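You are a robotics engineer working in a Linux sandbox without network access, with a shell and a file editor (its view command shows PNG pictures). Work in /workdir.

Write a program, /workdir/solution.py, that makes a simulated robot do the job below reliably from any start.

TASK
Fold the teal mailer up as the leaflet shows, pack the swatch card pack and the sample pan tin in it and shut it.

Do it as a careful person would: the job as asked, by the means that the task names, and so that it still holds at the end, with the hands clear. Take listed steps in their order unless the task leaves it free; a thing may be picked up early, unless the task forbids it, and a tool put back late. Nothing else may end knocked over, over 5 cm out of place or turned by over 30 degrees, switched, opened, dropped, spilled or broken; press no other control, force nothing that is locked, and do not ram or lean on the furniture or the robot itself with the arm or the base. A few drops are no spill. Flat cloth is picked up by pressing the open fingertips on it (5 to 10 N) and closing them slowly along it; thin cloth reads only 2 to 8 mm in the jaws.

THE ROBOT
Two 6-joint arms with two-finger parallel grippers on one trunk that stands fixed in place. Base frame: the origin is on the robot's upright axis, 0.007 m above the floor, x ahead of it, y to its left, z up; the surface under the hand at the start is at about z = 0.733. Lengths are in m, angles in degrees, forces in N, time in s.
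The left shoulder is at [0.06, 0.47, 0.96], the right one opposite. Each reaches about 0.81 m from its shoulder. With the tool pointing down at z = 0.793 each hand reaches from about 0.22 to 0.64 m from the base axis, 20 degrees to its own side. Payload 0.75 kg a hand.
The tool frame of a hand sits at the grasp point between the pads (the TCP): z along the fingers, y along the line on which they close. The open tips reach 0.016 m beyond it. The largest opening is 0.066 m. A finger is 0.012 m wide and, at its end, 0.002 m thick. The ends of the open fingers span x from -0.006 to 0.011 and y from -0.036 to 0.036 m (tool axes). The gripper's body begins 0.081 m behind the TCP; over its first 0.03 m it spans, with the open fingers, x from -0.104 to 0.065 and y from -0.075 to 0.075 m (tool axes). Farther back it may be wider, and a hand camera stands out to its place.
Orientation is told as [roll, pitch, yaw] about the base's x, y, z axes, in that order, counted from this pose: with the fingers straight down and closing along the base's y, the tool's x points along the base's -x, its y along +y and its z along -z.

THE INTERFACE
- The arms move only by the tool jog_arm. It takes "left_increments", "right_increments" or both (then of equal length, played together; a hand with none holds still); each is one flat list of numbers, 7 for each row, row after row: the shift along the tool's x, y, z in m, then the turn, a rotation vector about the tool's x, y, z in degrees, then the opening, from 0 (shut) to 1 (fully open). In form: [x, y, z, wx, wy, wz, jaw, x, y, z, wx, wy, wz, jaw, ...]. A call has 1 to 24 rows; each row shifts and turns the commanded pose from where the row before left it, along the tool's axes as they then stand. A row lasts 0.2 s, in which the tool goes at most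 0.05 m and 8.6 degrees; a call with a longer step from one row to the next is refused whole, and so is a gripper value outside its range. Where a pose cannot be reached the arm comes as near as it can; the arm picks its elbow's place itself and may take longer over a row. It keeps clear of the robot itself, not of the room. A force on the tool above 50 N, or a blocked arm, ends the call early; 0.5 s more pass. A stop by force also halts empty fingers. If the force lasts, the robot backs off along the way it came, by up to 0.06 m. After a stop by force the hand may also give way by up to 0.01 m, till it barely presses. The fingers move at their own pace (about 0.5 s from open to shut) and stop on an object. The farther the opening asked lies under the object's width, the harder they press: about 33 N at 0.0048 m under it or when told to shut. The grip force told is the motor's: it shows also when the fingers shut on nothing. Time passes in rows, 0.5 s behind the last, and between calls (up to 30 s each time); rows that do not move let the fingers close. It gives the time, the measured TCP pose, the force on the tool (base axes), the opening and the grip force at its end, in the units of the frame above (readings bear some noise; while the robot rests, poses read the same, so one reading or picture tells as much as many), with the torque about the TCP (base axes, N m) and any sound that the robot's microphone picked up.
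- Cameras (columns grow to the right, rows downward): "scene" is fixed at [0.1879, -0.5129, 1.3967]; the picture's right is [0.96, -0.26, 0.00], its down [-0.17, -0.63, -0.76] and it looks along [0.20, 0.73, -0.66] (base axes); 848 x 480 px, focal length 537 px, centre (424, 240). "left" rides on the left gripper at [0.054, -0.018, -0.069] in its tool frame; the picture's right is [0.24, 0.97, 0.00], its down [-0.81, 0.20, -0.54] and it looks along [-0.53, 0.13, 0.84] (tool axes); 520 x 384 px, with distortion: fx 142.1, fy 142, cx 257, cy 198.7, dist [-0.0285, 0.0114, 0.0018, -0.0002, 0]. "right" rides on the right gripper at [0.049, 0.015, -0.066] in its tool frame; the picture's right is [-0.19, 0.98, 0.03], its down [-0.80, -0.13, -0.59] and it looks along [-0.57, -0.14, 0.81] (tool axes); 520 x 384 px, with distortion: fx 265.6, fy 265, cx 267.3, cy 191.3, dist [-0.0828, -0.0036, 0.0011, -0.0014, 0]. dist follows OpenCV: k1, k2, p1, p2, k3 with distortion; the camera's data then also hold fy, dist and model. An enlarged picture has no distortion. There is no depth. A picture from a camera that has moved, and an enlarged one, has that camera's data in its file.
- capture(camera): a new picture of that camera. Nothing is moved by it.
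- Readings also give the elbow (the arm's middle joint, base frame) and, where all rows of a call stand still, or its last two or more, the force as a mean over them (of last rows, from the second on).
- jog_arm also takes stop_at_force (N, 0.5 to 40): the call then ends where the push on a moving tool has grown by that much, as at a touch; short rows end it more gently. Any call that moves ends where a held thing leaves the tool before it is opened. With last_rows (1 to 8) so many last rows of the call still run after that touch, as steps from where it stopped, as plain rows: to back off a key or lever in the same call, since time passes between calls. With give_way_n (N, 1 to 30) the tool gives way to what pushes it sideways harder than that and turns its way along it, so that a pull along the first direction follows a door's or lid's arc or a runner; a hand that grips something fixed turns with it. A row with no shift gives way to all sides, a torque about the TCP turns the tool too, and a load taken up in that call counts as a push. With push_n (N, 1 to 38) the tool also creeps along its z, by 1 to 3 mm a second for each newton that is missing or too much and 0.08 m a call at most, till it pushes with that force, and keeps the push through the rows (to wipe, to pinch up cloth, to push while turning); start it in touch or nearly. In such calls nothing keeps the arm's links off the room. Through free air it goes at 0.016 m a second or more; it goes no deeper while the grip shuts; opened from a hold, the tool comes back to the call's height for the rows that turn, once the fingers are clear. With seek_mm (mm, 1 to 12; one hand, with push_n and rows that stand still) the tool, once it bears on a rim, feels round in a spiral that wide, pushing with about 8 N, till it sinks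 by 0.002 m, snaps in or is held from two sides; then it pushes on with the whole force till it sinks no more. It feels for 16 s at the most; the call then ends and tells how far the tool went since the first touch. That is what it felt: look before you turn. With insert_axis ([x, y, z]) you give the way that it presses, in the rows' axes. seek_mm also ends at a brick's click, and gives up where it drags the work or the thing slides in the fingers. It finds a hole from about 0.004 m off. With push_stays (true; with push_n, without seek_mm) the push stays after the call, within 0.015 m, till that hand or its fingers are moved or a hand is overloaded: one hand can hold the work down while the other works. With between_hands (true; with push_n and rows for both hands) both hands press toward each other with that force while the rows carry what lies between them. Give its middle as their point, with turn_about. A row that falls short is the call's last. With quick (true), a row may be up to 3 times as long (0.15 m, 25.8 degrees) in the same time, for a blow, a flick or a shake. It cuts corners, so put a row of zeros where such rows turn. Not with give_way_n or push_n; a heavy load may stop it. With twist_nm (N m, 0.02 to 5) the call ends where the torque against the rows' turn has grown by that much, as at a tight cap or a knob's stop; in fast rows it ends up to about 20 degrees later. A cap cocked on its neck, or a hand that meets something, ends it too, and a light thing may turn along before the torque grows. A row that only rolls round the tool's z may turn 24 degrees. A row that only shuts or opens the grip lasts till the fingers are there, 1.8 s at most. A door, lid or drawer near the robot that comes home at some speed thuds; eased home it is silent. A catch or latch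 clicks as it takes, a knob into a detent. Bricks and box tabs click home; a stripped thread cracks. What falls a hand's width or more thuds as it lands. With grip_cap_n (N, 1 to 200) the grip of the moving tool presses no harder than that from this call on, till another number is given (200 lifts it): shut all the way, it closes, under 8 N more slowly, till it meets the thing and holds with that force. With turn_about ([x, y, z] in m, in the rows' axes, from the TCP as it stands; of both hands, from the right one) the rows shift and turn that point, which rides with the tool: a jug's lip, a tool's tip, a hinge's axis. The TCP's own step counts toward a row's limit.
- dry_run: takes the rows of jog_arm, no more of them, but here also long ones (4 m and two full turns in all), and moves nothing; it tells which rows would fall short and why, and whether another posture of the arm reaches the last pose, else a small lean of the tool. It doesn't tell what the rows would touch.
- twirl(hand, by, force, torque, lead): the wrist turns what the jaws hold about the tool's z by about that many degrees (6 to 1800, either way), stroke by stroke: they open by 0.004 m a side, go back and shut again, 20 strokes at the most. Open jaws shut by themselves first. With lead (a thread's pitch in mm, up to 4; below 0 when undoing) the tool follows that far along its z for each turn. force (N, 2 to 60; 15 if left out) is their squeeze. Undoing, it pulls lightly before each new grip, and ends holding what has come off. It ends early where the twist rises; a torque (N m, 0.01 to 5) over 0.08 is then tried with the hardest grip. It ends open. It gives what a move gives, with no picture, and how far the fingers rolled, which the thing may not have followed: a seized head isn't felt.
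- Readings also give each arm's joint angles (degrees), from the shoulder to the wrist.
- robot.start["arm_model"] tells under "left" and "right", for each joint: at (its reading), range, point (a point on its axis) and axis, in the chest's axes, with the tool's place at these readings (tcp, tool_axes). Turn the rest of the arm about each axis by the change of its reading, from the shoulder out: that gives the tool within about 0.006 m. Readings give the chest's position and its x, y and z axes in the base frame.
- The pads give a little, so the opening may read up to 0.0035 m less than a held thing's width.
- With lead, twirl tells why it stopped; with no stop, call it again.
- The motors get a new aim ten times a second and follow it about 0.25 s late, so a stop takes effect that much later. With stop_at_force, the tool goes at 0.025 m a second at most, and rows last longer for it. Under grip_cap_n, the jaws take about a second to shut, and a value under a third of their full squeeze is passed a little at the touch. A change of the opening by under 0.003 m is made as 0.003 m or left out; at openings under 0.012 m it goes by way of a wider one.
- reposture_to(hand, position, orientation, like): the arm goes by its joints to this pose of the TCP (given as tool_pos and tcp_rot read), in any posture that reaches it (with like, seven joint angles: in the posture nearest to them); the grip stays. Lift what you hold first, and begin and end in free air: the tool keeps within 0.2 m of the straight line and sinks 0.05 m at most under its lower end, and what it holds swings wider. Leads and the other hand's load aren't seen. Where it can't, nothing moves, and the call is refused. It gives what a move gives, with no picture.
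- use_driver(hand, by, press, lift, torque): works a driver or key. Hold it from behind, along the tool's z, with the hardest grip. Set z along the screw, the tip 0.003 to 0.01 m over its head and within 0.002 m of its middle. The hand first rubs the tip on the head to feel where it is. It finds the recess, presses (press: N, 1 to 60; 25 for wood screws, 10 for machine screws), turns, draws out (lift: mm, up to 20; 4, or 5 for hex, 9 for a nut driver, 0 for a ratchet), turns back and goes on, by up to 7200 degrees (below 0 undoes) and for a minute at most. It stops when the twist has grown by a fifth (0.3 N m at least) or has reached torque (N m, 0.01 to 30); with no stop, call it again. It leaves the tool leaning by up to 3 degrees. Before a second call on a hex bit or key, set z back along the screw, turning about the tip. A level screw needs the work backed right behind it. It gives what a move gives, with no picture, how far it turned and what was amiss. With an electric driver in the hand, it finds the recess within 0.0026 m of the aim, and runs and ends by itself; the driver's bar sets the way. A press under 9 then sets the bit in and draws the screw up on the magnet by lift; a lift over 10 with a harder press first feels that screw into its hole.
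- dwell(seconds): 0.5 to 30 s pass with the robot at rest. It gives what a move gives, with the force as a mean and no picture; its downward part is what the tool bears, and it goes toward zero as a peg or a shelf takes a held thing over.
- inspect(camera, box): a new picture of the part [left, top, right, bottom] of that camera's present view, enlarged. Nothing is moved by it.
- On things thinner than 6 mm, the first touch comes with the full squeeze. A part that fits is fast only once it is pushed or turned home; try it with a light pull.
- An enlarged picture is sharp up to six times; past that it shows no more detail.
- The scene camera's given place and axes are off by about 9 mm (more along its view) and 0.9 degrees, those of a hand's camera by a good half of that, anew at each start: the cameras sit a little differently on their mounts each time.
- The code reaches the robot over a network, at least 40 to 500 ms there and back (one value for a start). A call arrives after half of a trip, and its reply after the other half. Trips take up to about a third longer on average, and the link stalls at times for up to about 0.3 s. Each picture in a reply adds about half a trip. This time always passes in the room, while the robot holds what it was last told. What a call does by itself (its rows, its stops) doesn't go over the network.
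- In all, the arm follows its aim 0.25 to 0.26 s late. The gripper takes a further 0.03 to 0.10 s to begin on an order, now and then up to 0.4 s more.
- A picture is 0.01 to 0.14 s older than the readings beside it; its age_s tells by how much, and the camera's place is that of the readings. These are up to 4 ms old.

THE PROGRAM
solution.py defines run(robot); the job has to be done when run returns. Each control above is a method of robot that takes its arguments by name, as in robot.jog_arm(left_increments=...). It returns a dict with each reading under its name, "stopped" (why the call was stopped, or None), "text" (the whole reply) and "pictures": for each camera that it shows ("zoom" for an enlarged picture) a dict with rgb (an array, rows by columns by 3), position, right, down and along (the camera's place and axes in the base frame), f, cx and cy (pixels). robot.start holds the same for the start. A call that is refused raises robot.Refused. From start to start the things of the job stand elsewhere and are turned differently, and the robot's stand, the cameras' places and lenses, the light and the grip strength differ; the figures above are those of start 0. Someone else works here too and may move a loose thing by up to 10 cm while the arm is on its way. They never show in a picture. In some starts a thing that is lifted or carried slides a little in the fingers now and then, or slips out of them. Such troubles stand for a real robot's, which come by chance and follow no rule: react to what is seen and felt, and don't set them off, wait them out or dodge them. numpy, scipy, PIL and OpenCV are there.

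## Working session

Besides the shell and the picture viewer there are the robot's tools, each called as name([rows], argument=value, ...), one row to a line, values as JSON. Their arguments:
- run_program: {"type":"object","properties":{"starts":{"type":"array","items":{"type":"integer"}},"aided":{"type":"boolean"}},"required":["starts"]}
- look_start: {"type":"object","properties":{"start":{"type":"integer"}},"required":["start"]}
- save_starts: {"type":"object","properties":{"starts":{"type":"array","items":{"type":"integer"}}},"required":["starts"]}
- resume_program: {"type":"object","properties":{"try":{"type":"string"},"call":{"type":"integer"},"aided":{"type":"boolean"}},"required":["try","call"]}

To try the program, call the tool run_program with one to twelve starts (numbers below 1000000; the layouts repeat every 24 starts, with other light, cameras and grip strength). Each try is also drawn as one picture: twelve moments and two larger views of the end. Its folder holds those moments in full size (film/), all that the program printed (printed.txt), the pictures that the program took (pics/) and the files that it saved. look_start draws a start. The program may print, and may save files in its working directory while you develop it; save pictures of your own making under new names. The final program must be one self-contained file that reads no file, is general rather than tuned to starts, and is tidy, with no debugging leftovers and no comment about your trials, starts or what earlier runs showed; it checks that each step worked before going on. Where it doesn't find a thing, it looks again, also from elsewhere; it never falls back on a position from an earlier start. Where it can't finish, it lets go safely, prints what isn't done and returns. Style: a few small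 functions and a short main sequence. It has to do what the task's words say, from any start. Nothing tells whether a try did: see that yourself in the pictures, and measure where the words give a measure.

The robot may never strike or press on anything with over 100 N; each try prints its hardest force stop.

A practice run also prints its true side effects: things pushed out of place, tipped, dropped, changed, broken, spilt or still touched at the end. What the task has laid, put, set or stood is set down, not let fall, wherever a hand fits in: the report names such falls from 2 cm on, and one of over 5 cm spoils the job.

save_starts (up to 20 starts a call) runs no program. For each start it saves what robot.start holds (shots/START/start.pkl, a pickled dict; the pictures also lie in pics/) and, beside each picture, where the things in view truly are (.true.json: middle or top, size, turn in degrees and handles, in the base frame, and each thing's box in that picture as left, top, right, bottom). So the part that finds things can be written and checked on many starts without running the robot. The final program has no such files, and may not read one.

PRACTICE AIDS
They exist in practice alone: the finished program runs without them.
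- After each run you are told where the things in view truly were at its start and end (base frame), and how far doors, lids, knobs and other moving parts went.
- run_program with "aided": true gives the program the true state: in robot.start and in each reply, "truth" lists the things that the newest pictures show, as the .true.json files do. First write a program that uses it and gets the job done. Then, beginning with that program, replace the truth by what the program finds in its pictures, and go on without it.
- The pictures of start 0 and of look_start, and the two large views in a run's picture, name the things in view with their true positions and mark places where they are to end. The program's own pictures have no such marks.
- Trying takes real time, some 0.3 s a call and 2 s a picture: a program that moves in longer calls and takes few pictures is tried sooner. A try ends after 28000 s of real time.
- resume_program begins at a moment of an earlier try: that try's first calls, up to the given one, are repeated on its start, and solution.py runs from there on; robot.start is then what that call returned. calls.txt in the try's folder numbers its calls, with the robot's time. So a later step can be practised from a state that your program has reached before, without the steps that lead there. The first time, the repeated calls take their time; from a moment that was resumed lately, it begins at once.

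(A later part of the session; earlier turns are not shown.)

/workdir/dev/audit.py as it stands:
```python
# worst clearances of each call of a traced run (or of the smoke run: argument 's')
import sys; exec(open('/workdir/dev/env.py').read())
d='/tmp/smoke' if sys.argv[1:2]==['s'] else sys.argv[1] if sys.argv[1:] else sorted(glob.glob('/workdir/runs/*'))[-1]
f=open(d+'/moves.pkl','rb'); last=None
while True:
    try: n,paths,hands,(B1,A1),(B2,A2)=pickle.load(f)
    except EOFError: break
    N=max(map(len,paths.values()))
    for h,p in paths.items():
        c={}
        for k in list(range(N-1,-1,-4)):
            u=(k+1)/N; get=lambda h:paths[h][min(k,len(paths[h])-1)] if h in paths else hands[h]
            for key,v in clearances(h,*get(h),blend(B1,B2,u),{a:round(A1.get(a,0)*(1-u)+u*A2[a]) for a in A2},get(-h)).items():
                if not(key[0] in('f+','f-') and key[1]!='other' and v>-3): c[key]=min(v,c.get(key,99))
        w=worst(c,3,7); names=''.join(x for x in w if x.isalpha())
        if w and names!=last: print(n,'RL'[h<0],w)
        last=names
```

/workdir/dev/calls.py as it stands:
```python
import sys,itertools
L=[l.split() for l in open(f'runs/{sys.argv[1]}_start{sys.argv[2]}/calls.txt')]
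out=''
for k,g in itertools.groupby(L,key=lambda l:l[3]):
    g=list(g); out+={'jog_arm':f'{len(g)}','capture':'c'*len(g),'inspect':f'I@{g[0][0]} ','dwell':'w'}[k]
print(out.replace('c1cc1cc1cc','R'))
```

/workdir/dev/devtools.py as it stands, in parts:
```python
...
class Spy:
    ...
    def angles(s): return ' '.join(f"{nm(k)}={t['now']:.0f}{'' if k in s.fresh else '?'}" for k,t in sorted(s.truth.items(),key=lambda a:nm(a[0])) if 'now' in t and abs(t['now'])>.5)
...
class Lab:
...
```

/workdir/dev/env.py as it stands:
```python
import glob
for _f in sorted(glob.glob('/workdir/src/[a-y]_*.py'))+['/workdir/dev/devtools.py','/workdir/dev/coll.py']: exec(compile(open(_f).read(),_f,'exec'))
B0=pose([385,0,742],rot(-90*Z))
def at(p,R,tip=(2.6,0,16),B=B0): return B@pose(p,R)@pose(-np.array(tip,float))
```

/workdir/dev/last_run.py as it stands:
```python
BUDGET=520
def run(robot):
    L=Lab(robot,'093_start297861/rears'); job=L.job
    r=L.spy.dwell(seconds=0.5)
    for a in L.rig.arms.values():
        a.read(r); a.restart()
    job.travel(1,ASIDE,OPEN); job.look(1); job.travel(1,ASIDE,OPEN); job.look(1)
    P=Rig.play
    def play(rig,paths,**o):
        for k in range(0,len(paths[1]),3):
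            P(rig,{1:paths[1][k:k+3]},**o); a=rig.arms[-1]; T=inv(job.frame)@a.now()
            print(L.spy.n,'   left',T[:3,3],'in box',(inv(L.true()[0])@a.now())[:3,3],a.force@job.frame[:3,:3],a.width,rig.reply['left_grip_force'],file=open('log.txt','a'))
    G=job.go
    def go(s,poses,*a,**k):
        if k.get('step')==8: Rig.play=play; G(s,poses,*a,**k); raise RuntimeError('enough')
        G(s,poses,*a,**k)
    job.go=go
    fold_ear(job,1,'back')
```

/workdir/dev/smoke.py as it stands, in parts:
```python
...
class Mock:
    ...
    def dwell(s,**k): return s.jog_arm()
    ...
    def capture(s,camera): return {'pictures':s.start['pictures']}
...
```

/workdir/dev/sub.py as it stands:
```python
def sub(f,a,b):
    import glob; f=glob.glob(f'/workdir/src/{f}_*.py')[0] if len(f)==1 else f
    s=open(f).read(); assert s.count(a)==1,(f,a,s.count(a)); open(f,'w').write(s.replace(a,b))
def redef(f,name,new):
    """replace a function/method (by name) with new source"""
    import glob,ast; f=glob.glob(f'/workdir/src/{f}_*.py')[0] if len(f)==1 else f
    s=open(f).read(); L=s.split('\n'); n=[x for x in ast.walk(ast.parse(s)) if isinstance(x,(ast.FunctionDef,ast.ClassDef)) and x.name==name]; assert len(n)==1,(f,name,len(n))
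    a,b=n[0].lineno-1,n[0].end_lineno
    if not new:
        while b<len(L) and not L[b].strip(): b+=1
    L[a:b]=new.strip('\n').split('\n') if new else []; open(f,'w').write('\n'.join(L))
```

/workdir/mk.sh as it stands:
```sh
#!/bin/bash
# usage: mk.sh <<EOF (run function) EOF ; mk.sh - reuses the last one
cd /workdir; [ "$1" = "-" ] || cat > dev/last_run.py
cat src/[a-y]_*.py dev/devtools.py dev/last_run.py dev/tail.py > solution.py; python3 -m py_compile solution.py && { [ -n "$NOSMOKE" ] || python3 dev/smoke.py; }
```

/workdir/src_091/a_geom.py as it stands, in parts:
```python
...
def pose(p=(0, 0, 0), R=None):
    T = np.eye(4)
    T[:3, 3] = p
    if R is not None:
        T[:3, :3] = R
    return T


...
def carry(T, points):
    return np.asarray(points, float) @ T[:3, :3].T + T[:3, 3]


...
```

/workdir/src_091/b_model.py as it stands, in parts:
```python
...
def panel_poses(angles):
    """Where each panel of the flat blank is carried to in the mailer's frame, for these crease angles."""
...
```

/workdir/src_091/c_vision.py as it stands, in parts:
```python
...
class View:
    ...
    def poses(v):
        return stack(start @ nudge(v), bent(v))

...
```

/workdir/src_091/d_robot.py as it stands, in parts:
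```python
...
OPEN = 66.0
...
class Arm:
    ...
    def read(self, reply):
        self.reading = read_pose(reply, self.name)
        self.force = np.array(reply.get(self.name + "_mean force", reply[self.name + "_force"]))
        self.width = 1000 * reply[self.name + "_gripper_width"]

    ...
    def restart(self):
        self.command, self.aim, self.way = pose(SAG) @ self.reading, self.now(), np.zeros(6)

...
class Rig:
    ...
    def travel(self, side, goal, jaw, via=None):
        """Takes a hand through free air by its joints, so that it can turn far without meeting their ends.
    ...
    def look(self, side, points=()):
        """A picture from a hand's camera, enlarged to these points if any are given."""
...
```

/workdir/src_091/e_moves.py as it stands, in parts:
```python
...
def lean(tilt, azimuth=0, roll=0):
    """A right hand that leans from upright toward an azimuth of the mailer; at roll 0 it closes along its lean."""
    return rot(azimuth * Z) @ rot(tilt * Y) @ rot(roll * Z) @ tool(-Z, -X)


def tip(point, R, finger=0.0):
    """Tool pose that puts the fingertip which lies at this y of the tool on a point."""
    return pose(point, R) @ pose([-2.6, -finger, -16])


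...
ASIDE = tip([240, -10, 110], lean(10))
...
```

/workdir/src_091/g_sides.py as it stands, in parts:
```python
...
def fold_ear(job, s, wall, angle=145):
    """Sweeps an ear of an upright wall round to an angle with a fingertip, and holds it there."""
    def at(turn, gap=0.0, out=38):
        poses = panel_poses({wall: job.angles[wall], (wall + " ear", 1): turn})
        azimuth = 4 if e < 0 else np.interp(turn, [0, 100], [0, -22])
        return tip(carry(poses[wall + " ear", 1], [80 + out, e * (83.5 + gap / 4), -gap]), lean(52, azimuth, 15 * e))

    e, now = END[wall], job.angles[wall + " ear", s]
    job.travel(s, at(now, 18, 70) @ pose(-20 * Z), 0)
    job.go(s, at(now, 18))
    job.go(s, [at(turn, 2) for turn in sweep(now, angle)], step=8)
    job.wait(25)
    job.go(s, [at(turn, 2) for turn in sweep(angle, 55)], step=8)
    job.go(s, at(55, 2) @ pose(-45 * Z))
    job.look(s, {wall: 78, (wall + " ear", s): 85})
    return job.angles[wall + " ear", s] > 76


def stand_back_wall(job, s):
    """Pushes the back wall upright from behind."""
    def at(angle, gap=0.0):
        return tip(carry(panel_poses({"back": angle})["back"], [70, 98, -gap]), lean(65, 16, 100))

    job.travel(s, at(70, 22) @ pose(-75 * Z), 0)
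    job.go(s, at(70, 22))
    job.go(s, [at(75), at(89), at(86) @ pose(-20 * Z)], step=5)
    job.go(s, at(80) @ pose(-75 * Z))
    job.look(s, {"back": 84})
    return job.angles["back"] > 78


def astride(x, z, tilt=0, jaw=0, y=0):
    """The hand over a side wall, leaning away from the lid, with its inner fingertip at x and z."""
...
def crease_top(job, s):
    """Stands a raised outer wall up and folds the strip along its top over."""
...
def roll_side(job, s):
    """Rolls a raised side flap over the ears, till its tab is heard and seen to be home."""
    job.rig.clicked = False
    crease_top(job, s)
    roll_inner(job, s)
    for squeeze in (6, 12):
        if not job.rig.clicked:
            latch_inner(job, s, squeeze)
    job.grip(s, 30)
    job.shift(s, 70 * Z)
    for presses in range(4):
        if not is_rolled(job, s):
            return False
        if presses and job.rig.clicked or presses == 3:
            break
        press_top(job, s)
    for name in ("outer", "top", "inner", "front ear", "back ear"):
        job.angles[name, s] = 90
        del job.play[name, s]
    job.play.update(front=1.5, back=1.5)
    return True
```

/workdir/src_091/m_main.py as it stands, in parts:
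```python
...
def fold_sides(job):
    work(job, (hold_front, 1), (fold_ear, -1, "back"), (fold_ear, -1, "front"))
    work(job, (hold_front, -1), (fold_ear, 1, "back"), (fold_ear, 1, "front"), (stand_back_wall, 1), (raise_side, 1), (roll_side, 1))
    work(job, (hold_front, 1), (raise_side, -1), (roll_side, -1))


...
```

```bash
cd /workdir && ./lx 096 297861 366 390 140
```

```text
366 [fold_ear] R(162 92 39) e(-1 -1 0) F(2 -5 3) w0 box(0 -1 0 y0 t0) 
367 R(114 87 28) e(1 -1 -1) F(4 -8 4) w0 box(0 -1 0 y0 t0) 
368 R(117 71 29) e(0 1 -1) F(-4 8 -6) w0 box(0 -1 0 y0 t0) Rbe=-1 back=79
368    left [-36.1 -54.1  53.8] in box [-35.8 -53.5  53.8] [-4.4 -2.2  9.8] 2.4 33.2
369 R(118 56 34) e(2 1 -2) F(-3 8 -6) w0 box(0 -1 1 y0 t1) Rbe=10 back=84
369    left [-36.1 -54.1  53.8] in box [-35.8 -53.5  52.8] [-5.9 -2.   9.6] 2.4 32.9
370 R(113 42 39) e(4 1 -5) F(-1 7 -7) w0 box(0 -1 2 y0 t2) Rbe=27 front=89
370    left [-36.1 -54.2  53.8] in box [-35.8 -53.6  51.8] [-6.  -2.5  9.9] 2.4 33.1
371 R(102 32 42) e(2 0 -4) F(-3 8 -6) w0 box(-10 -5 1 y-3 t0) Rbe=34
371    left [-37.  -56.5  48.2] in box [-23.9 -53.3  47.2] [-2.5 -1.2  3.7] 2.6 31.8
372 R(88 26 44) e(3 1 -4) F(-2 6 -6) w0 box(-12 -4 1 y-1 t1) Rbe=56 back=86
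372    left [-37.  -56.5  48.2] in box [-23.8 -53.3  47.2] [-2.8 -1.1  4. ] 1.9 33.0
373 R(73 26 44) e(3 0 -2) F(6 -6 4) w0 box(-12 -3 1 y-1 t0) Rbe=82 back=85 front=88
373    left [-37.  -56.4  48.1] in box [-23.8 -54.2  47.1] [-2.5 -0.3  2.9] 1.9 33.0
374 R(59 31 42) e(3 0 -3) F(8 -5 3) w0 box(-12 -3 1 y0 t0) Rbe=105 back=76
374    left [-37.1 -56.3  48.1] in box [-24.8 -53.6  47.1] [-2.2 -1.   3.4] 1.9 33.0
375 R(51 38 40) e(3 0 -2) F(7 -7 4) w0 box(-13 -3 1 y0 t0) Rbe=121 back=67
375    left [-37.2 -56.1  48.1] in box [-23.9 -53.4  47.1] [-2.4  1.1  3.7] 1.9 33.0
```

```bash
cd /workdir && python - <<'E'
exec(open('dev/sub.py').read())
sub('g','''        return tip(carry(poses[wall + " ear", 1], [80 + out, e * (83.5 + gap / 4), -gap]), lean(52, azimuth, 15 * e))
''','''        x, y, _ = carry(poses[wall + " ear", 1], [80 + out, e * 84, -gap])
        return tip([x, y, 34], lean(52, azimuth, 15 * e))
''')
sub('g','''    job.travel(s, at(now, 18, 70) @ pose(-20 * Z), 0)
    job.go(s, at(now, 18))
''','''    job.travel(s, at(now, 20, 70) @ pose(-20 * Z), 0)
    job.go(s, at(now, 20))
''')
redef('g','stand_back_wall','''def stand_back_wall(job, s):
    """Pushes the back wall upright from behind, and farther each time that the mailer has given way instead."""
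    def at(angle, gap=0.0):
        return tip(carry(panel_poses({"back": angle})["back"], [70, 98, -gap]), lean(65, 16, 100))

    for angle in (89, 95, 101):
        if job.angles["back"] < 82:
            job.travel(s, at(70, 22) @ pose(-75 * Z), 0)
            job.go(s, at(70, 22))
            job.go(s, [at(75), at(angle), at(86) @ pose(-20 * Z)], step=5)
            job.go(s, at(80) @ pose(-75 * Z))
            job.look(s, {"back": 84})
    return job.angles["back"] > 80
''')
sub('g','''    job.rig.clicked = False
    crease_top(job, s)
''','''    job.rig.clicked = False
    stand_back_wall(job, s)
    crease_top(job, s)
''')
E
NOSMOKE=1 ./mk.sh <<'E'
BUDGET=560
def run(robot):
    L=Lab(robot,'093_start297861/roll'); job=L.job
    r=L.spy.dwell(seconds=0.5)
    for a in L.rig.arms.values():
        a.read(r); a.restart()
    job.travel(1,ASIDE,OPEN); job.look(1); job.travel(1,ASIDE,OPEN); job.look(1)
    roll_side(job,1)
E
```

```text
(no output)
```

resume_program(try="091_start297861", call=401, aided=true)

```text
start 297861: the program ran to its end; ended at 1540 s after 68 calls; force stops 0; side effects: post box front is still touched; picture: runs/097_start297861/film.png
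truly, at the start (base frame, m): teal mailer middle [0.358, -0.025, 0.736], turned -93.0 degrees; swatch card pack middle [0.292, -0.304, 0.743], turned -6.0 degrees; teal mailer inside top [0.362, -0.025, 0.738], turned -93.0 degrees; sample pan tin middle [0.502, 0.189, 0.744], turned -78.0 degrees; teal mailer right inner wall middle [0.348, -0.201, 0.736], turned to 0.0 degrees (shut 90.0, open 0.0); teal mailer right wall top middle [0.35, -0.169, 0.736], turned to 0.0 degrees (shut 90.0, open 0.0); teal mailer right outer wall middle [0.352, -0.137, 0.736], turned to -0.0 degrees (shut 90.0, open 0.0); teal mailer right back ear middle [0.431, -0.132, 0.736], turned to 0.0 degrees (shut 90.0, open 0.0); teal mailer left front ear middle [0.285, 0.082, 0.736], turned to 0.0 degrees (shut 90.0, open 0.0); teal mailer front wall middle [0.278, -0.02, 0.736], turned to 0.0 degrees (shut 90.0, open 0.0); teal mailer left outer wall middle [0.365, 0.087, 0.736], turned to -0.0 degrees (shut 90.0, open 0.0); teal mailer left wall top middle [0.367, 0.12, 0.736], turned to -0.0 degrees (shut 90.0, open 0.0); teal mailer right lid wing middle [0.512, -0.127, 0.736], turned to 0.0 degrees (shut 90.0, open 0.0); teal mailer right front ear middle [0.273, -0.123, 0.736], turned to -0.0 degrees (shut 90.0, open 0.0); teal mailer left inner wall middle [0.368, 0.151, 0.736], turned to -0.0 degrees (shut 90.0, open 0.0); teal mailer left back ear middle [0.443, 0.073, 0.736], turned to 0.0 degrees (shut 90.0, open 0.0)
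truly, at the end (base frame, m): teal mailer middle [0.386, 0.005, 0.737], turned -91.0 degrees; swatch card pack middle [0.292, -0.304, 0.743], turned -6.0 degrees; teal mailer inside top [0.39, 0.005, 0.738], turned -91.0 degrees; sample pan tin middle [0.593, 0.268, 0.744], turned 0.0 degrees; teal mailer front wall middle [0.334, 0.006, 0.765], turned to 88.7 degrees (shut 90.0, open 0.0); teal mailer left front ear middle [0.357, 0.086, 0.765], turned to 88.5 degrees (shut 90.0, open 0.0); teal mailer left back ear middle [0.417, 0.088, 0.765], turned to 80.7 degrees (shut 90.0, open 0.0); teal mailer back wall middle [0.438, 0.005, 0.766], turned to 88.5 degrees (shut 90.0, open 0.0); teal mailer right front ear middle [0.356, -0.075, 0.765], turned to 89.4 degrees (shut 90.0, open 0.0); teal mailer left outer wall middle [0.387, 0.118, 0.737], turned to 0.3 degrees (shut 90.0, open 0.0); teal mailer right inner wall middle [0.385, -0.071, 0.766], turned to 88.6 degrees (shut 90.0, open 0.0); teal mailer right wall top middle [0.385, -0.075, 0.794], turned to 90.7 degrees (shut 90.0, open 0.0); teal mailer right outer wall middle [0.385, -0.078, 0.766], turned to 89.5 degrees (shut 90.0, open 0.0); teal mailer lid middle [0.44, 0.005, 0.845], turned to 0.2 degrees (shut 90.0, open 0.0); teal mailer right lid wing middle [0.439, -0.089, 0.845], turned to 0.7 degrees (shut 90.0, open 0.0); teal mailer right back ear middle [0.415, -0.075, 0.765], turned to 89.4 degrees (shut 90.0, open 0.0)
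truly, parts that move: teal mailer right inner wall turns from 90 (shut) to 0 (open) degrees: 0 at the start, 0 to 110.4 on the way, 88.6 at the end; teal mailer right wall top turns from 90 (shut) to 0 (open) degrees: 0 at the start, 0 to 90.7 on the way, 90.7 at the end; teal mailer right outer wall turns from 90 (shut) to 0 (open) degrees: -0 at the start, -0 to 90.5 on the way, 89.5 at the end; teal mailer right back ear turns from 90 (shut) to 0 (open) degrees: 0 at the start, 0 to 92.3 on the way, 89.4 at the end; teal mailer left front ear turns from 90 (shut) to 0 (open) degrees: 0 at the start, 0 to 88.6 on the way, 88.5 at the end; teal mailer front wall turns from 90 (shut) to 0 (open) degrees: 0 at the start, 0 to 88.8 on the way, 88.7 at the end; teal mailer left outer wall turns from 90 (shut) to 0 (open) degrees: -0 at the start, -0 to 0.4 on the way, 0.3 at the end; teal mailer left wall top turns from 90 (shut) to 0 (open) degrees: -0 at the start, -0 to -0 on the way, -0 at the end
```

```bash
cd /workdir && cut -c1-140 runs/097_start297861/steps.txt; ./lx 097 297861 417 446 130; python dev/audit.py runs/097_start297861 | head -8 | cut -c1-140
```

```text
413 run R q90 front=88 back=79 Rfe=88 Rbe=77 Rout=51 Rtop=4 Rinn=16 Lfe=89(+3) Lbe=81
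416 run R q92
426 roll_side R q92 back=85 Rbe=81 Rout=47
 !! 462 heard: click
469 roll_side R q89/89 back=88 Rbe=89(-6) Rout=90 Rtop=79(-30) Rinn=100(-38)
477 roll_side R q90/89 Rbe=89(-6) Rtop=91 Rinn=89(+9)
END 477 t1540 real301
419 [stand_back_wall] R(135 108 69) e(0 0 -2) F(3 -10 3) w0 box(1 0 0 y0 t0) 
420 R(70 89 37) e(0 0 0) F(5 -10 5) w0 box(1 0 0 y0 t0) 
421 R(87 61 56) e(-1 0 -1) F(-5 8 -6) w0 box(1 0 0 y-1 t0) Rbe=81 Rout=47 back=85
422 R(135 80 79) e(-1 0 -2) F(-4 10 -6) w0 box(1 0 0 y-1 t0) 
425 R(129 15 215) e(1 0 1) F(4 -8 -1) w66 box(1 0 0 y-1 t0) 
428 [crease_top] R(190 0 60) e(0 -2 -1) F(-1 2 3) w0 box(1 0 0 y-1 t0) 
429 R(150 0 40) e(1 0 1) F(4 -5 2) w0 box(1 0 0 y-1 t0) 
431 R(81 0 72) e(1 2 1) F(6 -5 3) w0 box(1 0 0 y-1 t0) Rbe=90 Rfe=90 Rout=90 back=82
432 R(68 0 53) e(-1 4 8) F(6 -5 8) w0 box(1 0 0 y0 t0) Rinn=24 Rtop=78
434 R(145 0 50) e(-1 1 1) F(-2 1 3) w0 box(1 0 0 y0 t0) Rbe=81 Rfe=88 Rinn=16 Rout=51 Rtop=49
436 [roll_inner] R(69 -12 73) e(3 2 -1) F(7 -6 5) w66 box(1 0 0 y0 t0) Rbe=88 Rout=84
438 R(74 6 24) e(0 0 0) F(-1 2 1) w21 box(0 0 0 y0 t0) Rbe=92 Rfe=90 Rinn=76 Rout=90 Rtop=87
439 R(79 0 17) e(-3 6 7) F(-2 3 14) w14 box(0 1 0 y0 t0) Rbe=90 Rinn=100 Rtop=72
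440 [latch_inner] R(78 0 11) e(-5 2 5) F(8 -2 6) w24 box(0 1 0 y-1 t0) Rinn=92 Rout=89
441 R(79 0 11) e(-6 2 4) F(-8 3 1) w24 box(0 1 0 y-1 t0) 
442 R(80 0 11) e(-2 5 4) F(-8 7 -2) w8 box(-1 2 0 y0 t0) Rinn=110 Rout=90 Rtop=70
443 R(80 0 11) e(-2 5 4) F(-8 6 -2) w8 box(-1 2 0 y0 t0) 
444 R(80 0 11) e(-2 5 4) F(-7 5 -1) w9 box(-1 2 0 y0 t0) 
445 R(80 0 7) e(-2 5 8) F(5 -2 11) w9 box(-1 2 0 y0 t0) 
446 R(80 0 3) e(-2 5 12) F(16 -8 19) w9 box(-1 2 0 y0 t0) 
421 stand_back_wall:1070 R f+/Rwin=-4 rail/Rinn=4
438 roll_inner:1122 R d405/tuck=6
439 roll_inner:1123 R f-/Rout=-6 f+/Rinn=-5 f-/Rtop=-5
440 latch_inner:1129 R f+/front=-4
442 latch_inner:1131 R f+/front=-5 f+/Rinn=-4
448 latch_inner:1137 R f+/front=-10 f+/Rinn=-4 cam/front=6
449 latch_inner:1137 R f+/front=-9 f+/Rinn=-4 rail/front=4
451 latch_inner:1140 R f+/front=-8 f-/Rout=-5 f+/Rinn=-3
```

```bash
cd /workdir && ./lx 097 297861 447 464 110; echo; ./lx 090 14410 567 584 110; python - <<'E'
import glob,re
for r in('078','088','091'):
    o=[]
    for p in sorted(glob.glob(f'runs/{r}_*')):
        import subprocess
        s=subprocess.run(['python','dev/calls.py',r,p.split('start')[1]],capture_output=True,text=True).stdout
        o.append('/'.join(a+b.strip('I') for a,b in re.findall(r' [5-9]w([1-3]\d)([IR])',s)[:3]))
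    print(r,*o)
E
```

```text
447 R(80 0 -1) e(-3 6 15) F(18 -10 23) w9 box(-2 2 0 y0 t0) Rinn=109 Rtop=71
448 R(80 0 -5) e(-3 8 11) F(11 -2 14) w9 box(-2 2 0 y0 t0) Rinn=101 Rtop=80
449 R(80 0 -9) e(-3 8 15) F(14 -8 22) w9 box(-2 2 0 y0 t0) 
450 R(80 0 -13) e(-3 8 18) F(20 -12 26) w9 box(-2 2 0 y1 t0) 
451 R(80 0 11) e(1 2 -5) F(-9 7 -8) w9 box(2 -1 1 y-1 t0) 
452 R(80 0 11) e(1 2 -2) F(-4 4 -6) w30 box(2 -1 0 y-1 t0) 
453 R(78 0 11) e(-2 1 1) F(9 -3 2) w24 box(2 -1 0 y-1 t0) 
454 R(79 0 11) e(-3 1 0) F(-6 5 -2) w24 box(2 -2 0 y-1 t0) 
455 R(80 0 11) e(0 3 0) F(-8 5 0) w8 box(1 -1 1 y-1 t0) 
456 R(80 0 11) e(0 3 0) F(-7 5 0) w8 box(1 -1 1 y-1 t0) 
457 R(80 0 11) e(0 3 0) F(-7 6 0) w9 box(1 -1 0 y-1 t0) 
458 R(80 0 7) e(0 3 4) F(9 -2 9) w9 box(1 -1 0 y-1 t0) 
459 R(80 0 3) e(-1 4 8) F(17 -9 16) w9 box(0 0 0 y-1 t0) 
460 R(80 0 -1) e(-1 5 12) F(16 -9 22) w9 box(-1 1 0 y0 t0) 
461 R(80 0 -5) e(-2 7 14) F(17 -12 23) w9 box(-1 1 0 y0 t0) 
462 R(80 0 -9) e(-2 8 15) F(17 -9 21) w9 box(-1 1 0 y0 t0) back=88 heard: click
463 R(80 0 11) e(2 2 -5) F(-7 6 -3) w9 box(2 -2 1 y-2 t0) 
464 R(80 0 11) e(0 2 0) F(-6 5 -6) w30 box(2 -2 1 y-1 t0) 

567 R(80 0 3) e(-2 7 13) F(17 -10 21) w9 box(-2 3 0 y2 t0) 
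568 R(80 0 -1) e(-3 9 17) F(16 -9 24) w9 box(-3 5 0 y2 t0) front=86
569 R(80 0 -5) e(-4 10 21) F(20 -11 29) w9 box(-4 6 0 y3 t0) 
570 R(80 0 -9) e(-5 12 25) F(21 -12 32) w9 box(-5 7 0 y3 t0) 
571 R(80 0 11) e(-1 5 4) F(-6 6 -3) w9 box(-1 3 0 y2 t0) Rinn=105 Rtop=76
572 R(80 0 11) e(-1 4 4) F(-5 5 -3) w30 box(-1 3 0 y1 t0) Rinn=103
573 R(78 0 11) e(-3 3 4) F(6 -1 6) w24 box(0 2 0 y1 t0) 
574 R(79 0 11) e(-2 3 2) F(-6 6 1) w24 box(1 0 0 y1 t0) 
575 R(80 0 11) e(0 4 2) F(-6 5 0) w8 box(0 1 0 y1 t0) Rtop=77
576 R(80 0 11) e(0 4 2) F(-6 5 0) w8 box(0 1 0 y1 t0) 
577 R(80 0 11) e(0 4 2) F(-6 5 0) w9 box(0 1 0 y1 t0) 
578 R(80 0 7) e(0 4 6) F(10 -6 13) w9 box(0 1 0 y1 t0) 
579 R(80 0 3) e(-1 7 10) F(11 -5 17) w9 box(-1 3 0 y1 t0) 
580 R(80 0 -1) e(-2 8 13) F(16 -9 21) w9 box(-2 4 0 y2 t0) 
581 R(80 0 -5) e(-2 10 18) F(16 -10 25) w9 box(-3 5 0 y2 t0) 
582 R(80 0 -9) e(-4 11 21) F(18 -11 28) w9 box(-4 6 0 y2 t0) 
583 R(80 0 -13) e(-4 13 25) F(21 -13 31) w9 box(-4 7 0 y3 t0) 
584 R(80 0 11) e(0 4 1) F(-5 6 0) w9 box(0 1 0 y1 t0) Rinn=101 Rtop=80
078 18/22 19/17 22/18 18/23 18/17 22/18 21/18 22/21 22/22/22 22/22 20/20 19/24
088  35/21 31/37 20 21/22  19/22  22/19 20/19 21/21 35/18
091 36/36 19/20 23/36 35/18 20/31 36/38/36 35/20 36/36/36 22/20 20/19 20/20 26R/10/24
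```

```bash
cd /workdir && diff <(sed -n '/^def stand_back_wall/,/^# -----.*lid/p' final_078.py) <(sed -n '/^def stand_back_wall/,/^# -----.*lid/p' final_091.py) | cut -c1-150; grep -h 'work R' runs/07[123]_*/steps.txt | grep -E 'q[0-9]+ (d \[.*\] )?back=8' | sed 's/.*back=\([0-9]*\).*/\1/' | tr '\n' ' '
```

```text
4c4
<         return tip(carry(panel_poses({"back": angle})["back"], [70, 98, -gap]), lean(64, 16, 190))
---
>         return tip(carry(panel_poses({"back": angle})["back"], [70, 98, -gap]), lean(65, 16, 100))
8,9c8,9
<     job.go(s, [at(75), at(92), at(70, 22)], step=5)
<     job.go(s, at(70, 22) @ pose(-75 * Z))
---
>     job.go(s, [at(75), at(89), at(86) @ pose(-20 * Z)], step=5)
>     job.go(s, at(80) @ pose(-75 * Z))
20c20
<     """Lifts a side flap by its edge and, once the finger is under it, pushes it up till its outer wall stands."""
---
>     """Lifts a side flap by its edge, gets a finger under it and pushes it up till its outer wall stands."""
23a24
>     arm = job.rig.arms[s]
25,27c26,32
<     job.go(s, [under(20, 98)] * 2, turn=3)
<     if job.rig.arms[s].lag() < 7:  # else the fingertip still bears on the edge, which will now stay off the table
<         job.go(s, [under(turn, np.interp(turn, [20, 40, 80, 108], [99, 104, 104, 98])) for turn in sweep(22, 108, 4)], step=5)
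---
>     if arm.lag() > 8:  # the fingertip still bears on the edge, which will now stay off the table
>         job.shift(s, [15, 0, 3], [34, 0, 5], step=4)
>         job.settle(s, under(2, 128))
>         job.go(s, [under(2, 108), under(10, 101)], step=3)
>     job.go(s, [under(20, 98)] * 2, step=5, turn=3)
>     if arm.lag() < 7:
>         job.go(s, [under(turn, np.interp(turn, [20, 40, 80, 108], [98, 101, 101, 97])) for turn in sweep(22, 108, 4)], step=5)
59,60c64,65
< def latch_inner(job, s):
<     """Pinches a rolled wall shut at its foot and draws its tab down into the slot."""
---
> def latch_inner(job, s, squeeze):
>     """Pinches a rolled wall shut at its foot and, with so many newtons of grip, draws its tab down into the slot."""
67c72
<     job.grip(s, 0, grip_cap_n=6)
---
>     job.grip(s, 0, grip_cap_n=squeeze)
71c76
<         if job.rig.clicked or job.hand(s)[2, 3] < min(height - 4, 9):
---
>         if job.rig.clicked or job.hand(s)[2, 3] < min(height - 4, 9) or job.rig.arms[s].force[2] > 31:
75d79
<     job.shift(s, 70 * Z)
97c101,105
<     latch_inner(job, s)
---
>     for squeeze in (6, 12):
>         if not job.rig.clicked:
>             latch_inner(job, s, squeeze)
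>     job.grip(s, 30)
>     job.shift(s, 70 * Z)
86 84 84 86 84 85 84 86 89 86 83 86 84 84 86 85 86 84 81 86 86 88 83 83 86 85 86 86 84 86 83 85 86 88 84 
```

```bash
cd /workdir && sed -n 50,92p runs/091_start111192/calls.txt | awk '{printf "%s:%s%s ",$1,$2,substr($4,1,1)} END{print ""}'; grep -i stop runs/091_start{111192,84548}/calls.txt | head; sed -n 385,414p runs/091_start84548/calls.txt | awk '{printf "%s:%s%s ",$1,$2,substr($4,1,1)} END{print ""}'
```

```text
50:118.2j 51:119.4j 52:121.1j 53:122.7j 54:124.3j 55:124.4c 56:126.9j 57:129.2j 58:130.4j 59:132.2j 60:137.6j 61:139.0j 62:140.7j 63:146.1j 64:147.9j 65:151.3j 66:152.6j 67:154.8j 68:156.0j 69:158.6j 70:164.1j 71:165.9j 72:167.1j 73:168.3j 74:169.5j 75:170.8j 76:170.9c 77:173.4j 78:173.5c 79:173.7c 80:175.8j 81:175.9c 82:176.1c 83:178.2j 84:178.3c 85:178.5c 86:180.6j 87:189.1j 88:194.6j 89:198.4j 90:198.5i 91:209.9j 92:215.0j 
385:1222.4d 386:1227.2j 387:1232.7j 388:1234.3j 389:1239.7j 390:1245.7j 391:1248.3j 392:1250.2j 393:1251.3j 394:1253.2j 395:1254.4j 396:1255.6j 397:1257.3j 398:1258.6j 399:1259.8j 400:1261.0j 401:1262.3j 402:1263.5j 403:1266.2j 404:1271.6j 405:1272.4j 406:1274.9j 407:1277.6j 408:1283.0j 409:1286.8j 410:1288.1j 411:1292.1j 412:1292.2c 413:1295.0j 414:1295.1c 
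```

```bash
cd /workdir && cat > solution.py <<'E'
def run(robot):
    print(robot.start["text"][:1100])
    robot.capture(camera="scene")
E
```

```text
(no output)
```

resume_program(try="091_start111192", call=61)

```text
start 111192: the program ran to its end; ended at 139 s after 1 calls; force stops 0; side effects: post cards is still touched; picture: runs/098_start111192/film.png
truly, at the start (base frame, m): teal mailer middle [0.358, 0.144, 0.734], turned -172.0 degrees; swatch card pack middle [0.449, -0.189, 0.741], turned 79.0 degrees; teal mailer inside top [0.359, 0.14, 0.736], turned -172.0 degrees; sample pan tin middle [0.442, 0.357, 0.742], turned 47.0 degrees; teal mailer lid middle [0.38, -0.014, 0.734], turned to -0.0 degrees (shut 90.0, open 0.0); teal mailer tuck flap middle [0.39, -0.089, 0.734], turned to -0.0 degrees (shut 90.0, open 0.0); teal mailer right lid wing middle [0.287, -0.027, 0.734], turned to 0.0 degrees (shut 90.0, open 0.0); teal mailer left front ear middle [0.449, 0.236, 0.734], turned to -0.0 degrees (shut 90.0, open 0.0); teal mailer back wall middle [0.369, 0.064, 0.734], turned to -0.0 degrees (shut 90.0, open 0.0); teal mailer right back ear middle [0.267, 0.052, 0.734], turned to 0.0 degrees (shut 90.0, open 0.0); teal mailer left lid wing middle [0.472, -0.002, 0.734], turned to 0.0 degrees (shut 90.0, open 0.0); teal mailer front wall middle [0.348, 0.223, 0.734], turned to 0.0 degrees (shut 90.0, open 0.0); teal mailer left back ear middle [0.47, 0.079, 0.734], turned to 0.0 degrees (shut 90.0, open 0.0); teal mailer left wall top middle [0.502, 0.163, 0.734], turned to -0.0 degrees (shut 90.0, open 0.0); teal mailer left outer wall middle [0.47, 0.159, 0.734], turned to -0.0 degrees (shut 90.0, open 0.0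); teal mailer left inner wall middle [0.533, 0.167, 0.734], turned to -0.0 degrees (shut 90.0, open 0.0)
truly, at the end (base frame, m): teal mailer middle [0.358, 0.144, 0.734], turned -172.0 degrees; swatch card pack middle [0.371, -0.012, 0.77], turned -138.0 degrees; teal mailer inside top [0.359, 0.14, 0.736], turned -172.0 degrees; sample pan tin middle [0.442, 0.357, 0.742], turned 47.0 degrees; teal mailer lid middle [0.38, -0.014, 0.734], turned to -0.0 degrees (shut 90.0, open 0.0); teal mailer back wall middle [0.369, 0.064, 0.734], turned to -0.0 degrees (shut 90.0, open 0.0); teal mailer tuck flap middle [0.39, -0.089, 0.734], turned to -0.0 degrees (shut 90.0, open 0.0); teal mailer right lid wing middle [0.287, -0.027, 0.734], turned to 0.0 degrees (shut 90.0, open 0.0); teal mailer left lid wing middle [0.472, -0.002, 0.734], turned to 0.0 degrees (shut 90.0, open 0.0); teal mailer right back ear middle [0.267, 0.052, 0.734], turned to 0.0 degrees (shut 90.0, open 0.0); teal mailer left back ear middle [0.47, 0.079, 0.734], turned to 0.0 degrees (shut 90.0, open 0.0); teal mailer right outer wall middle [0.247, 0.129, 0.734], turned to -0.0 degrees (shut 90.0, open 0.0); teal mailer left outer wall middle [0.47, 0.159, 0.734], turned to -0.0 degrees (shut 90.0, open 0.0); teal mailer right wall top middle [0.215, 0.124, 0.734], turned to -0.0 degrees (shut 90.0, open 0.0); teal mailer left wall top middle [0.502, 0.163, 0.734], turned to -0.0 degrees (shut 90.0, open 0.0); teal mailer right inner wall middle [0.184, 0.12, 0.734], turned to -0.0 degrees (shut 90.0, open 0.0)
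truly, parts that move: teal mailer lid turns from 90 (shut) to 0 (open) degrees: -0 at the start, -0 to -0 on the way, -0 at the end; teal mailer tuck flap turns from 90 (shut) to 0 (open) degrees: -0 at the start, -0 to -0 on the way, -0 at the end; teal mailer right lid wing turns from 90 (shut) to 0 (open) degrees: 0 at the start, 0 to 0 on the way, 0 at the end; teal mailer left front ear turns from 90 (shut) to 0 (open) degrees: -0 at the start, -0 to -0 on the way, -0 at the end; teal mailer back wall turns from 90 (shut) to 0 (open) degrees: -0 at the start, -0 to -0 on the way, -0 at the end; teal mailer right back ear turns from 90 (shut) to 0 (open) degrees: 0 at the start, 0 to 0 on the way, 0 at the end; teal mailer left lid wing turns from 90 (shut) to 0 (open) degrees: 0 at the start, 0 to 0 on the way, 0 at the end; teal mailer front wall turns from 90 (shut) to 0 (open) degrees: 0 at the start, 0 to 0 on the way, 0 at the end
t: 139.0
left_tool_pos: [0.2989, 0.3973, 1.0124]
left_tcp_rot: [-2.6, 1.5, 1.0]
left_force: [6.9, -1.9, 2.9]
left_moment: [0.0, 0.25, 0.0]
left_gripper_width: 0.066
left_grip_force: 0.0
left_joint angles: [14.6, -19.4, 0.0, 119.2, 3.0, 81.0, 15.0]
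left_elbow: [0.0181, 0.481, 1.263]
right_tool_pos: [0.3718, -0.0103, 0.7832]
right_tcp_rot: [-2.2, 13.1, 42.4]
right_force: [-6.1, -9.4, 1.7]
right_moment: [0.15, -0.08, 0.02]
right_gripper_width: 0.0462
right_grip_force: 13.3
right_joint angles: [55.6, 70.5, 0.0, 24.6, 0.9, 98.2, 12.9]
right_elbow: [0.2309, -0.22, 1.0041]
right hand out of reach, approached as far as the arm can: row 4 (row 4: joint 2 at its end (1 is at the shoulder); short by 0.007 m and 5.0 degrees)
right joints allow a turn about the tool's z of: [160.0, -180.0]
chest position: [0.0, 0.0001, 0.9602]
chest axes: [[1.0, 0.0, 0.0], [0.0, 1.0, 0.0], [0.0, 0.0, 1.0]]
```

```bash
cd /workdir && cp final_091.py solution.py; ls runs/098_start111192/pics; cp $(ls runs/098_start111192/pics/*scene.png | tail -1) /tmp/a.png
```

```text
083_scene.json
083_scene.png
```

View /tmp/a.png

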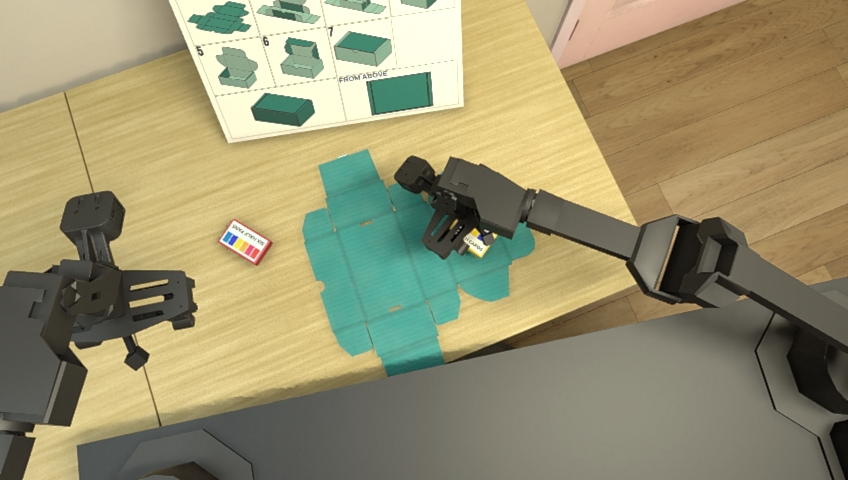

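```bash
cd /workdir; cat dev/t_back.py dev/low3.py dev/t_map2.py | cut -c1-260; ls runs/*/rounds.pkl runs/*/over*.pkl 2>/dev/null | cut -d/ -f2 | tail -62 | sed 's/_start/:/' | tr '\n' ' '
```

```text
exec(open('/workdir/dev/env.py').read())
def clear(T,P,which):
    Q=carry(inv(T),P); best=99
    for lo,hi in hand_boxes(0)[0][which]:
        d=np.maximum(lo-Q,Q-hi); best=min(best,(norm(np.maximum(d,0),axis=1)+np.minimum(d.max(1),0)).min())
    return best
def pts(a): return fold(stack(np.eye(4),{"back":a,"front":88,("back ear",1):85,("front ear",1):88}),EDGE_PANELS,EDGE_POINTS)
S=np.vstack([v+_sh(k,0) for k,v in _SURF.items()])
for x,h,tilt,az,roll in [(70,98,64,16,190),(70,98,65,16,105),(70,98,64,16,90),(70,98,60,16,90),(70,100,60,16,90),(70,100,60,16,98),(70,100,60,16,82),(70,100,58,18,95),(72,100,58,16,100),(72,100,56,18,100),(72,100,62,16,92)]:
    at=lambda a,gap=0.: tip(carry(panel_poses({"back": a})["back"], [x, h, -gap]), lean(tilt, az, roll))
    way=[at(70,22)@pose(-75*Z),at(70,22),at(75),at(88)]
    c0=[clear(way[1],pts(a),slice(4,8)) for a in (60,66,72)]
    c1=[clear(at(a),pts(a),slice(4,8)) for a in (70,80,90)]
    c2=[clear(way[1],pts(a),slice(0,4)) for a in (60,66,72)]
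    sl=[min(slack(1,laid(px,py,yaw,z)@T,0) for px in (378,398) for py in (-20,8) for yaw in (-93,-87) for z in (733,750)) for T in way]
    P=np.vstack([carry(T,S) for T in way]); low=P[P[:,2]<30]
    i=lambda v:np.round(v).astype(int)
    print((x,h,tilt,az,roll),'body',i(c0),i(c1),'fing',i(c2),'slack',i(sl),'minz',i(P[:,2].min()),*((i(low.min(0)),i(low.max(0))) if len(low) else ''))
import sys; exec(open('/workdir/dev/env.py').read())
im=np.full((560,900,3),255,np.uint8); px=lambda P:np.c_[450+P[:,0]*1.2,330-P[:,1]*1.2].astype(int)
def dots(P,c,r=3):
    for u,v in np.unique(px(P)//3,axis=0)*3: cv2.circle(im,(int(u),int(v)),r,c,-1)
dots(LOW_HANDS,(215,215,215),5); R={}
f=open(sys.argv[1]+'/moves.pkl','rb')
while True:
    try: n,paths,hands,(B1,A1),_=pickle.load(f)
    except EOFError: break
    w=n.split()[1].split(':')[0]
    if w in('look_for_items','pick','drag','probe','slide','move_aside','set_down','pack_items','put_in','push','close_look'): continue
    for h,p in paths.items():
        P=np.vstack([carry(inv(B1)@T,v+_sh(k,jaw)) for T,jaw in p[::-2] for k,v in _SURF.items()]); P=P[P[:,2]<27]
        if len(P): R.setdefault((w,h),[]).append(P)
from scipy.spatial import cKDTree
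tree=cKDTree(LOW_HANDS[:,:2])
for lim,c in((27,(0,200,255)),(20,(0,0,220))):
    for k,v in R.items():
        P=np.vstack(v); P=P[P[:,2]<lim]; dots(P,c,2)
        out=P[tree.query(P[:,:2])[0]>6] if len(P) else P
        if len(out): print(lim,k,out.min(0).round(),out.max(0).round()[:2])
dots(cloud(np.eye(4),{}),(120,90,0),1)
cv2.imwrite('/tmp/a.png',im)
import sys; exec(open('/workdir/dev/env.py').read())
exec(open('/workdir/dev/ortho.py').read().split("if __name__")[0].split('import sys')[1])
def mk(lens,p,s):
    v=View(lens); v.pose=p; v.side=s; return v
def first(run):
    d=pickle.load(open(f'/workdir/runs/{run}/over.pkl','rb')); V=[mk(*a) for a in d['views']]
    job=Job(None,d['frame']); job.angles=d['angles']; job.items=find_items(V,job.frame[2,3]); return job,V
def draw(run,job,V):
    z=job.frame[2,3]
    cov=(panel_at(carry(inv(job.frame),TABLE_GRID))>0)|(distance_to(np.array([i.pose[:3,3] for i in job.items]))<40)
    top=table_top(V,z,cov); im=ortho(V,z,3,(100,800),(-760,760)); px=lambda p:(int((760-p[1])/3),int((800-p[0])/3))
    for p in TABLE_GRID[top&(distance_to(~top)<9)]: cv2.circle(im,px(p),1,(0,0,255),-1)
    path,work,moves=plan(job,top)
    for p in carry(path[-1],cloud(np.eye(4),{})): cv2.circle(im,px(p),1,(255,0,255),-1)
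    for it,sp in moves: cv2.arrowedLine(im,px(it.pose[:2,3]),px(sp),(255,0,0),2)
    cv2.putText(im,run,(5,20),0,.7,(255,0,0),2); return im
if __name__=='__main__':
    ims=[draw(r,*first(r)) for r in sys.argv[1:]]; n=min(3,len(ims)); ims+=[0*ims[0]]*(-len(ims)%n)
    cv2.imwrite('/tmp/a.png',np.vstack([np.hstack(ims[i:i+n]) for i in range(0,len(ims),n)])[...,::-1])
065:2 065:20 065:9 066:13 070:0 070:1 070:12 070:14 070:16 070:17 070:20 070:3 070:4 070:5 070:6 070:9 071:1 071:12 071:14 071:16 071:17 071:20 071:21 071:4 071:5 071:6 071:7 071:9 072:1 072:12 072:14 072:16 072:17 072:2 072:21 072:4 072:5 072:6 072:7 072:9 073:120 073:123 073:128 073:130 073:131 073:133 073:135 073:139 073:142 073:17 073:4 073:5 076:139 080:48016 080:4807 089:2400 090:12008 090:14410 090:2400 090:26419 093:297861 093:84548 
```

```bash
cd /workdir && sed -i 's/^for x,h,tilt,az,roll in \[.*\]:/for x,h,tilt,az,roll in [(70,98,65,16,100),(70,99,61,16,92),(70,99,62,16,90),(70,100,62,16,92),(70,100,61,17,94),(71,100,60,17,94)]:/' dev/t_back.py && python dev/t_back.py | cut -c1-200
```

```text
(70, 98, 65, 16, 100) body [17 22 23] [17 21 24] fing [-8 -4  2] slack [7 2 8 9] minz 16 [159  66  16] [203 158  30]
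(70, 99, 61, 16, 92) body [13 17 20] [13 16 19] fing [-11  -8  -4] slack [ 9  4  9 11] minz 28 [164  93  28] [181 150  29]
(70, 99, 62, 16, 90) body [15 18 21] [14 17 20] fing [-10  -7  -4] slack [ 9  3  9 11] minz 27 [165  90  27] [186 149  29]
(70, 100, 62, 16, 92) body [14 18 22] [14 17 21] fing [-11  -7  -3] slack [ 9  3  9 11] minz 27 [163  93  27] [186 150  29]
(70, 100, 61, 17, 94) body [13 17 21] [13 16 20] fing [-12  -8  -3] slack [ 8  3  9 11] minz 28 [169  97  28] [181 131  30]
(71, 100, 60, 17, 94) body [12 17 21] [12 16 20] fing [-13  -8  -3] slack [ 9  4  9 11] minz 30 [182  97  30] [182  97  30]
```

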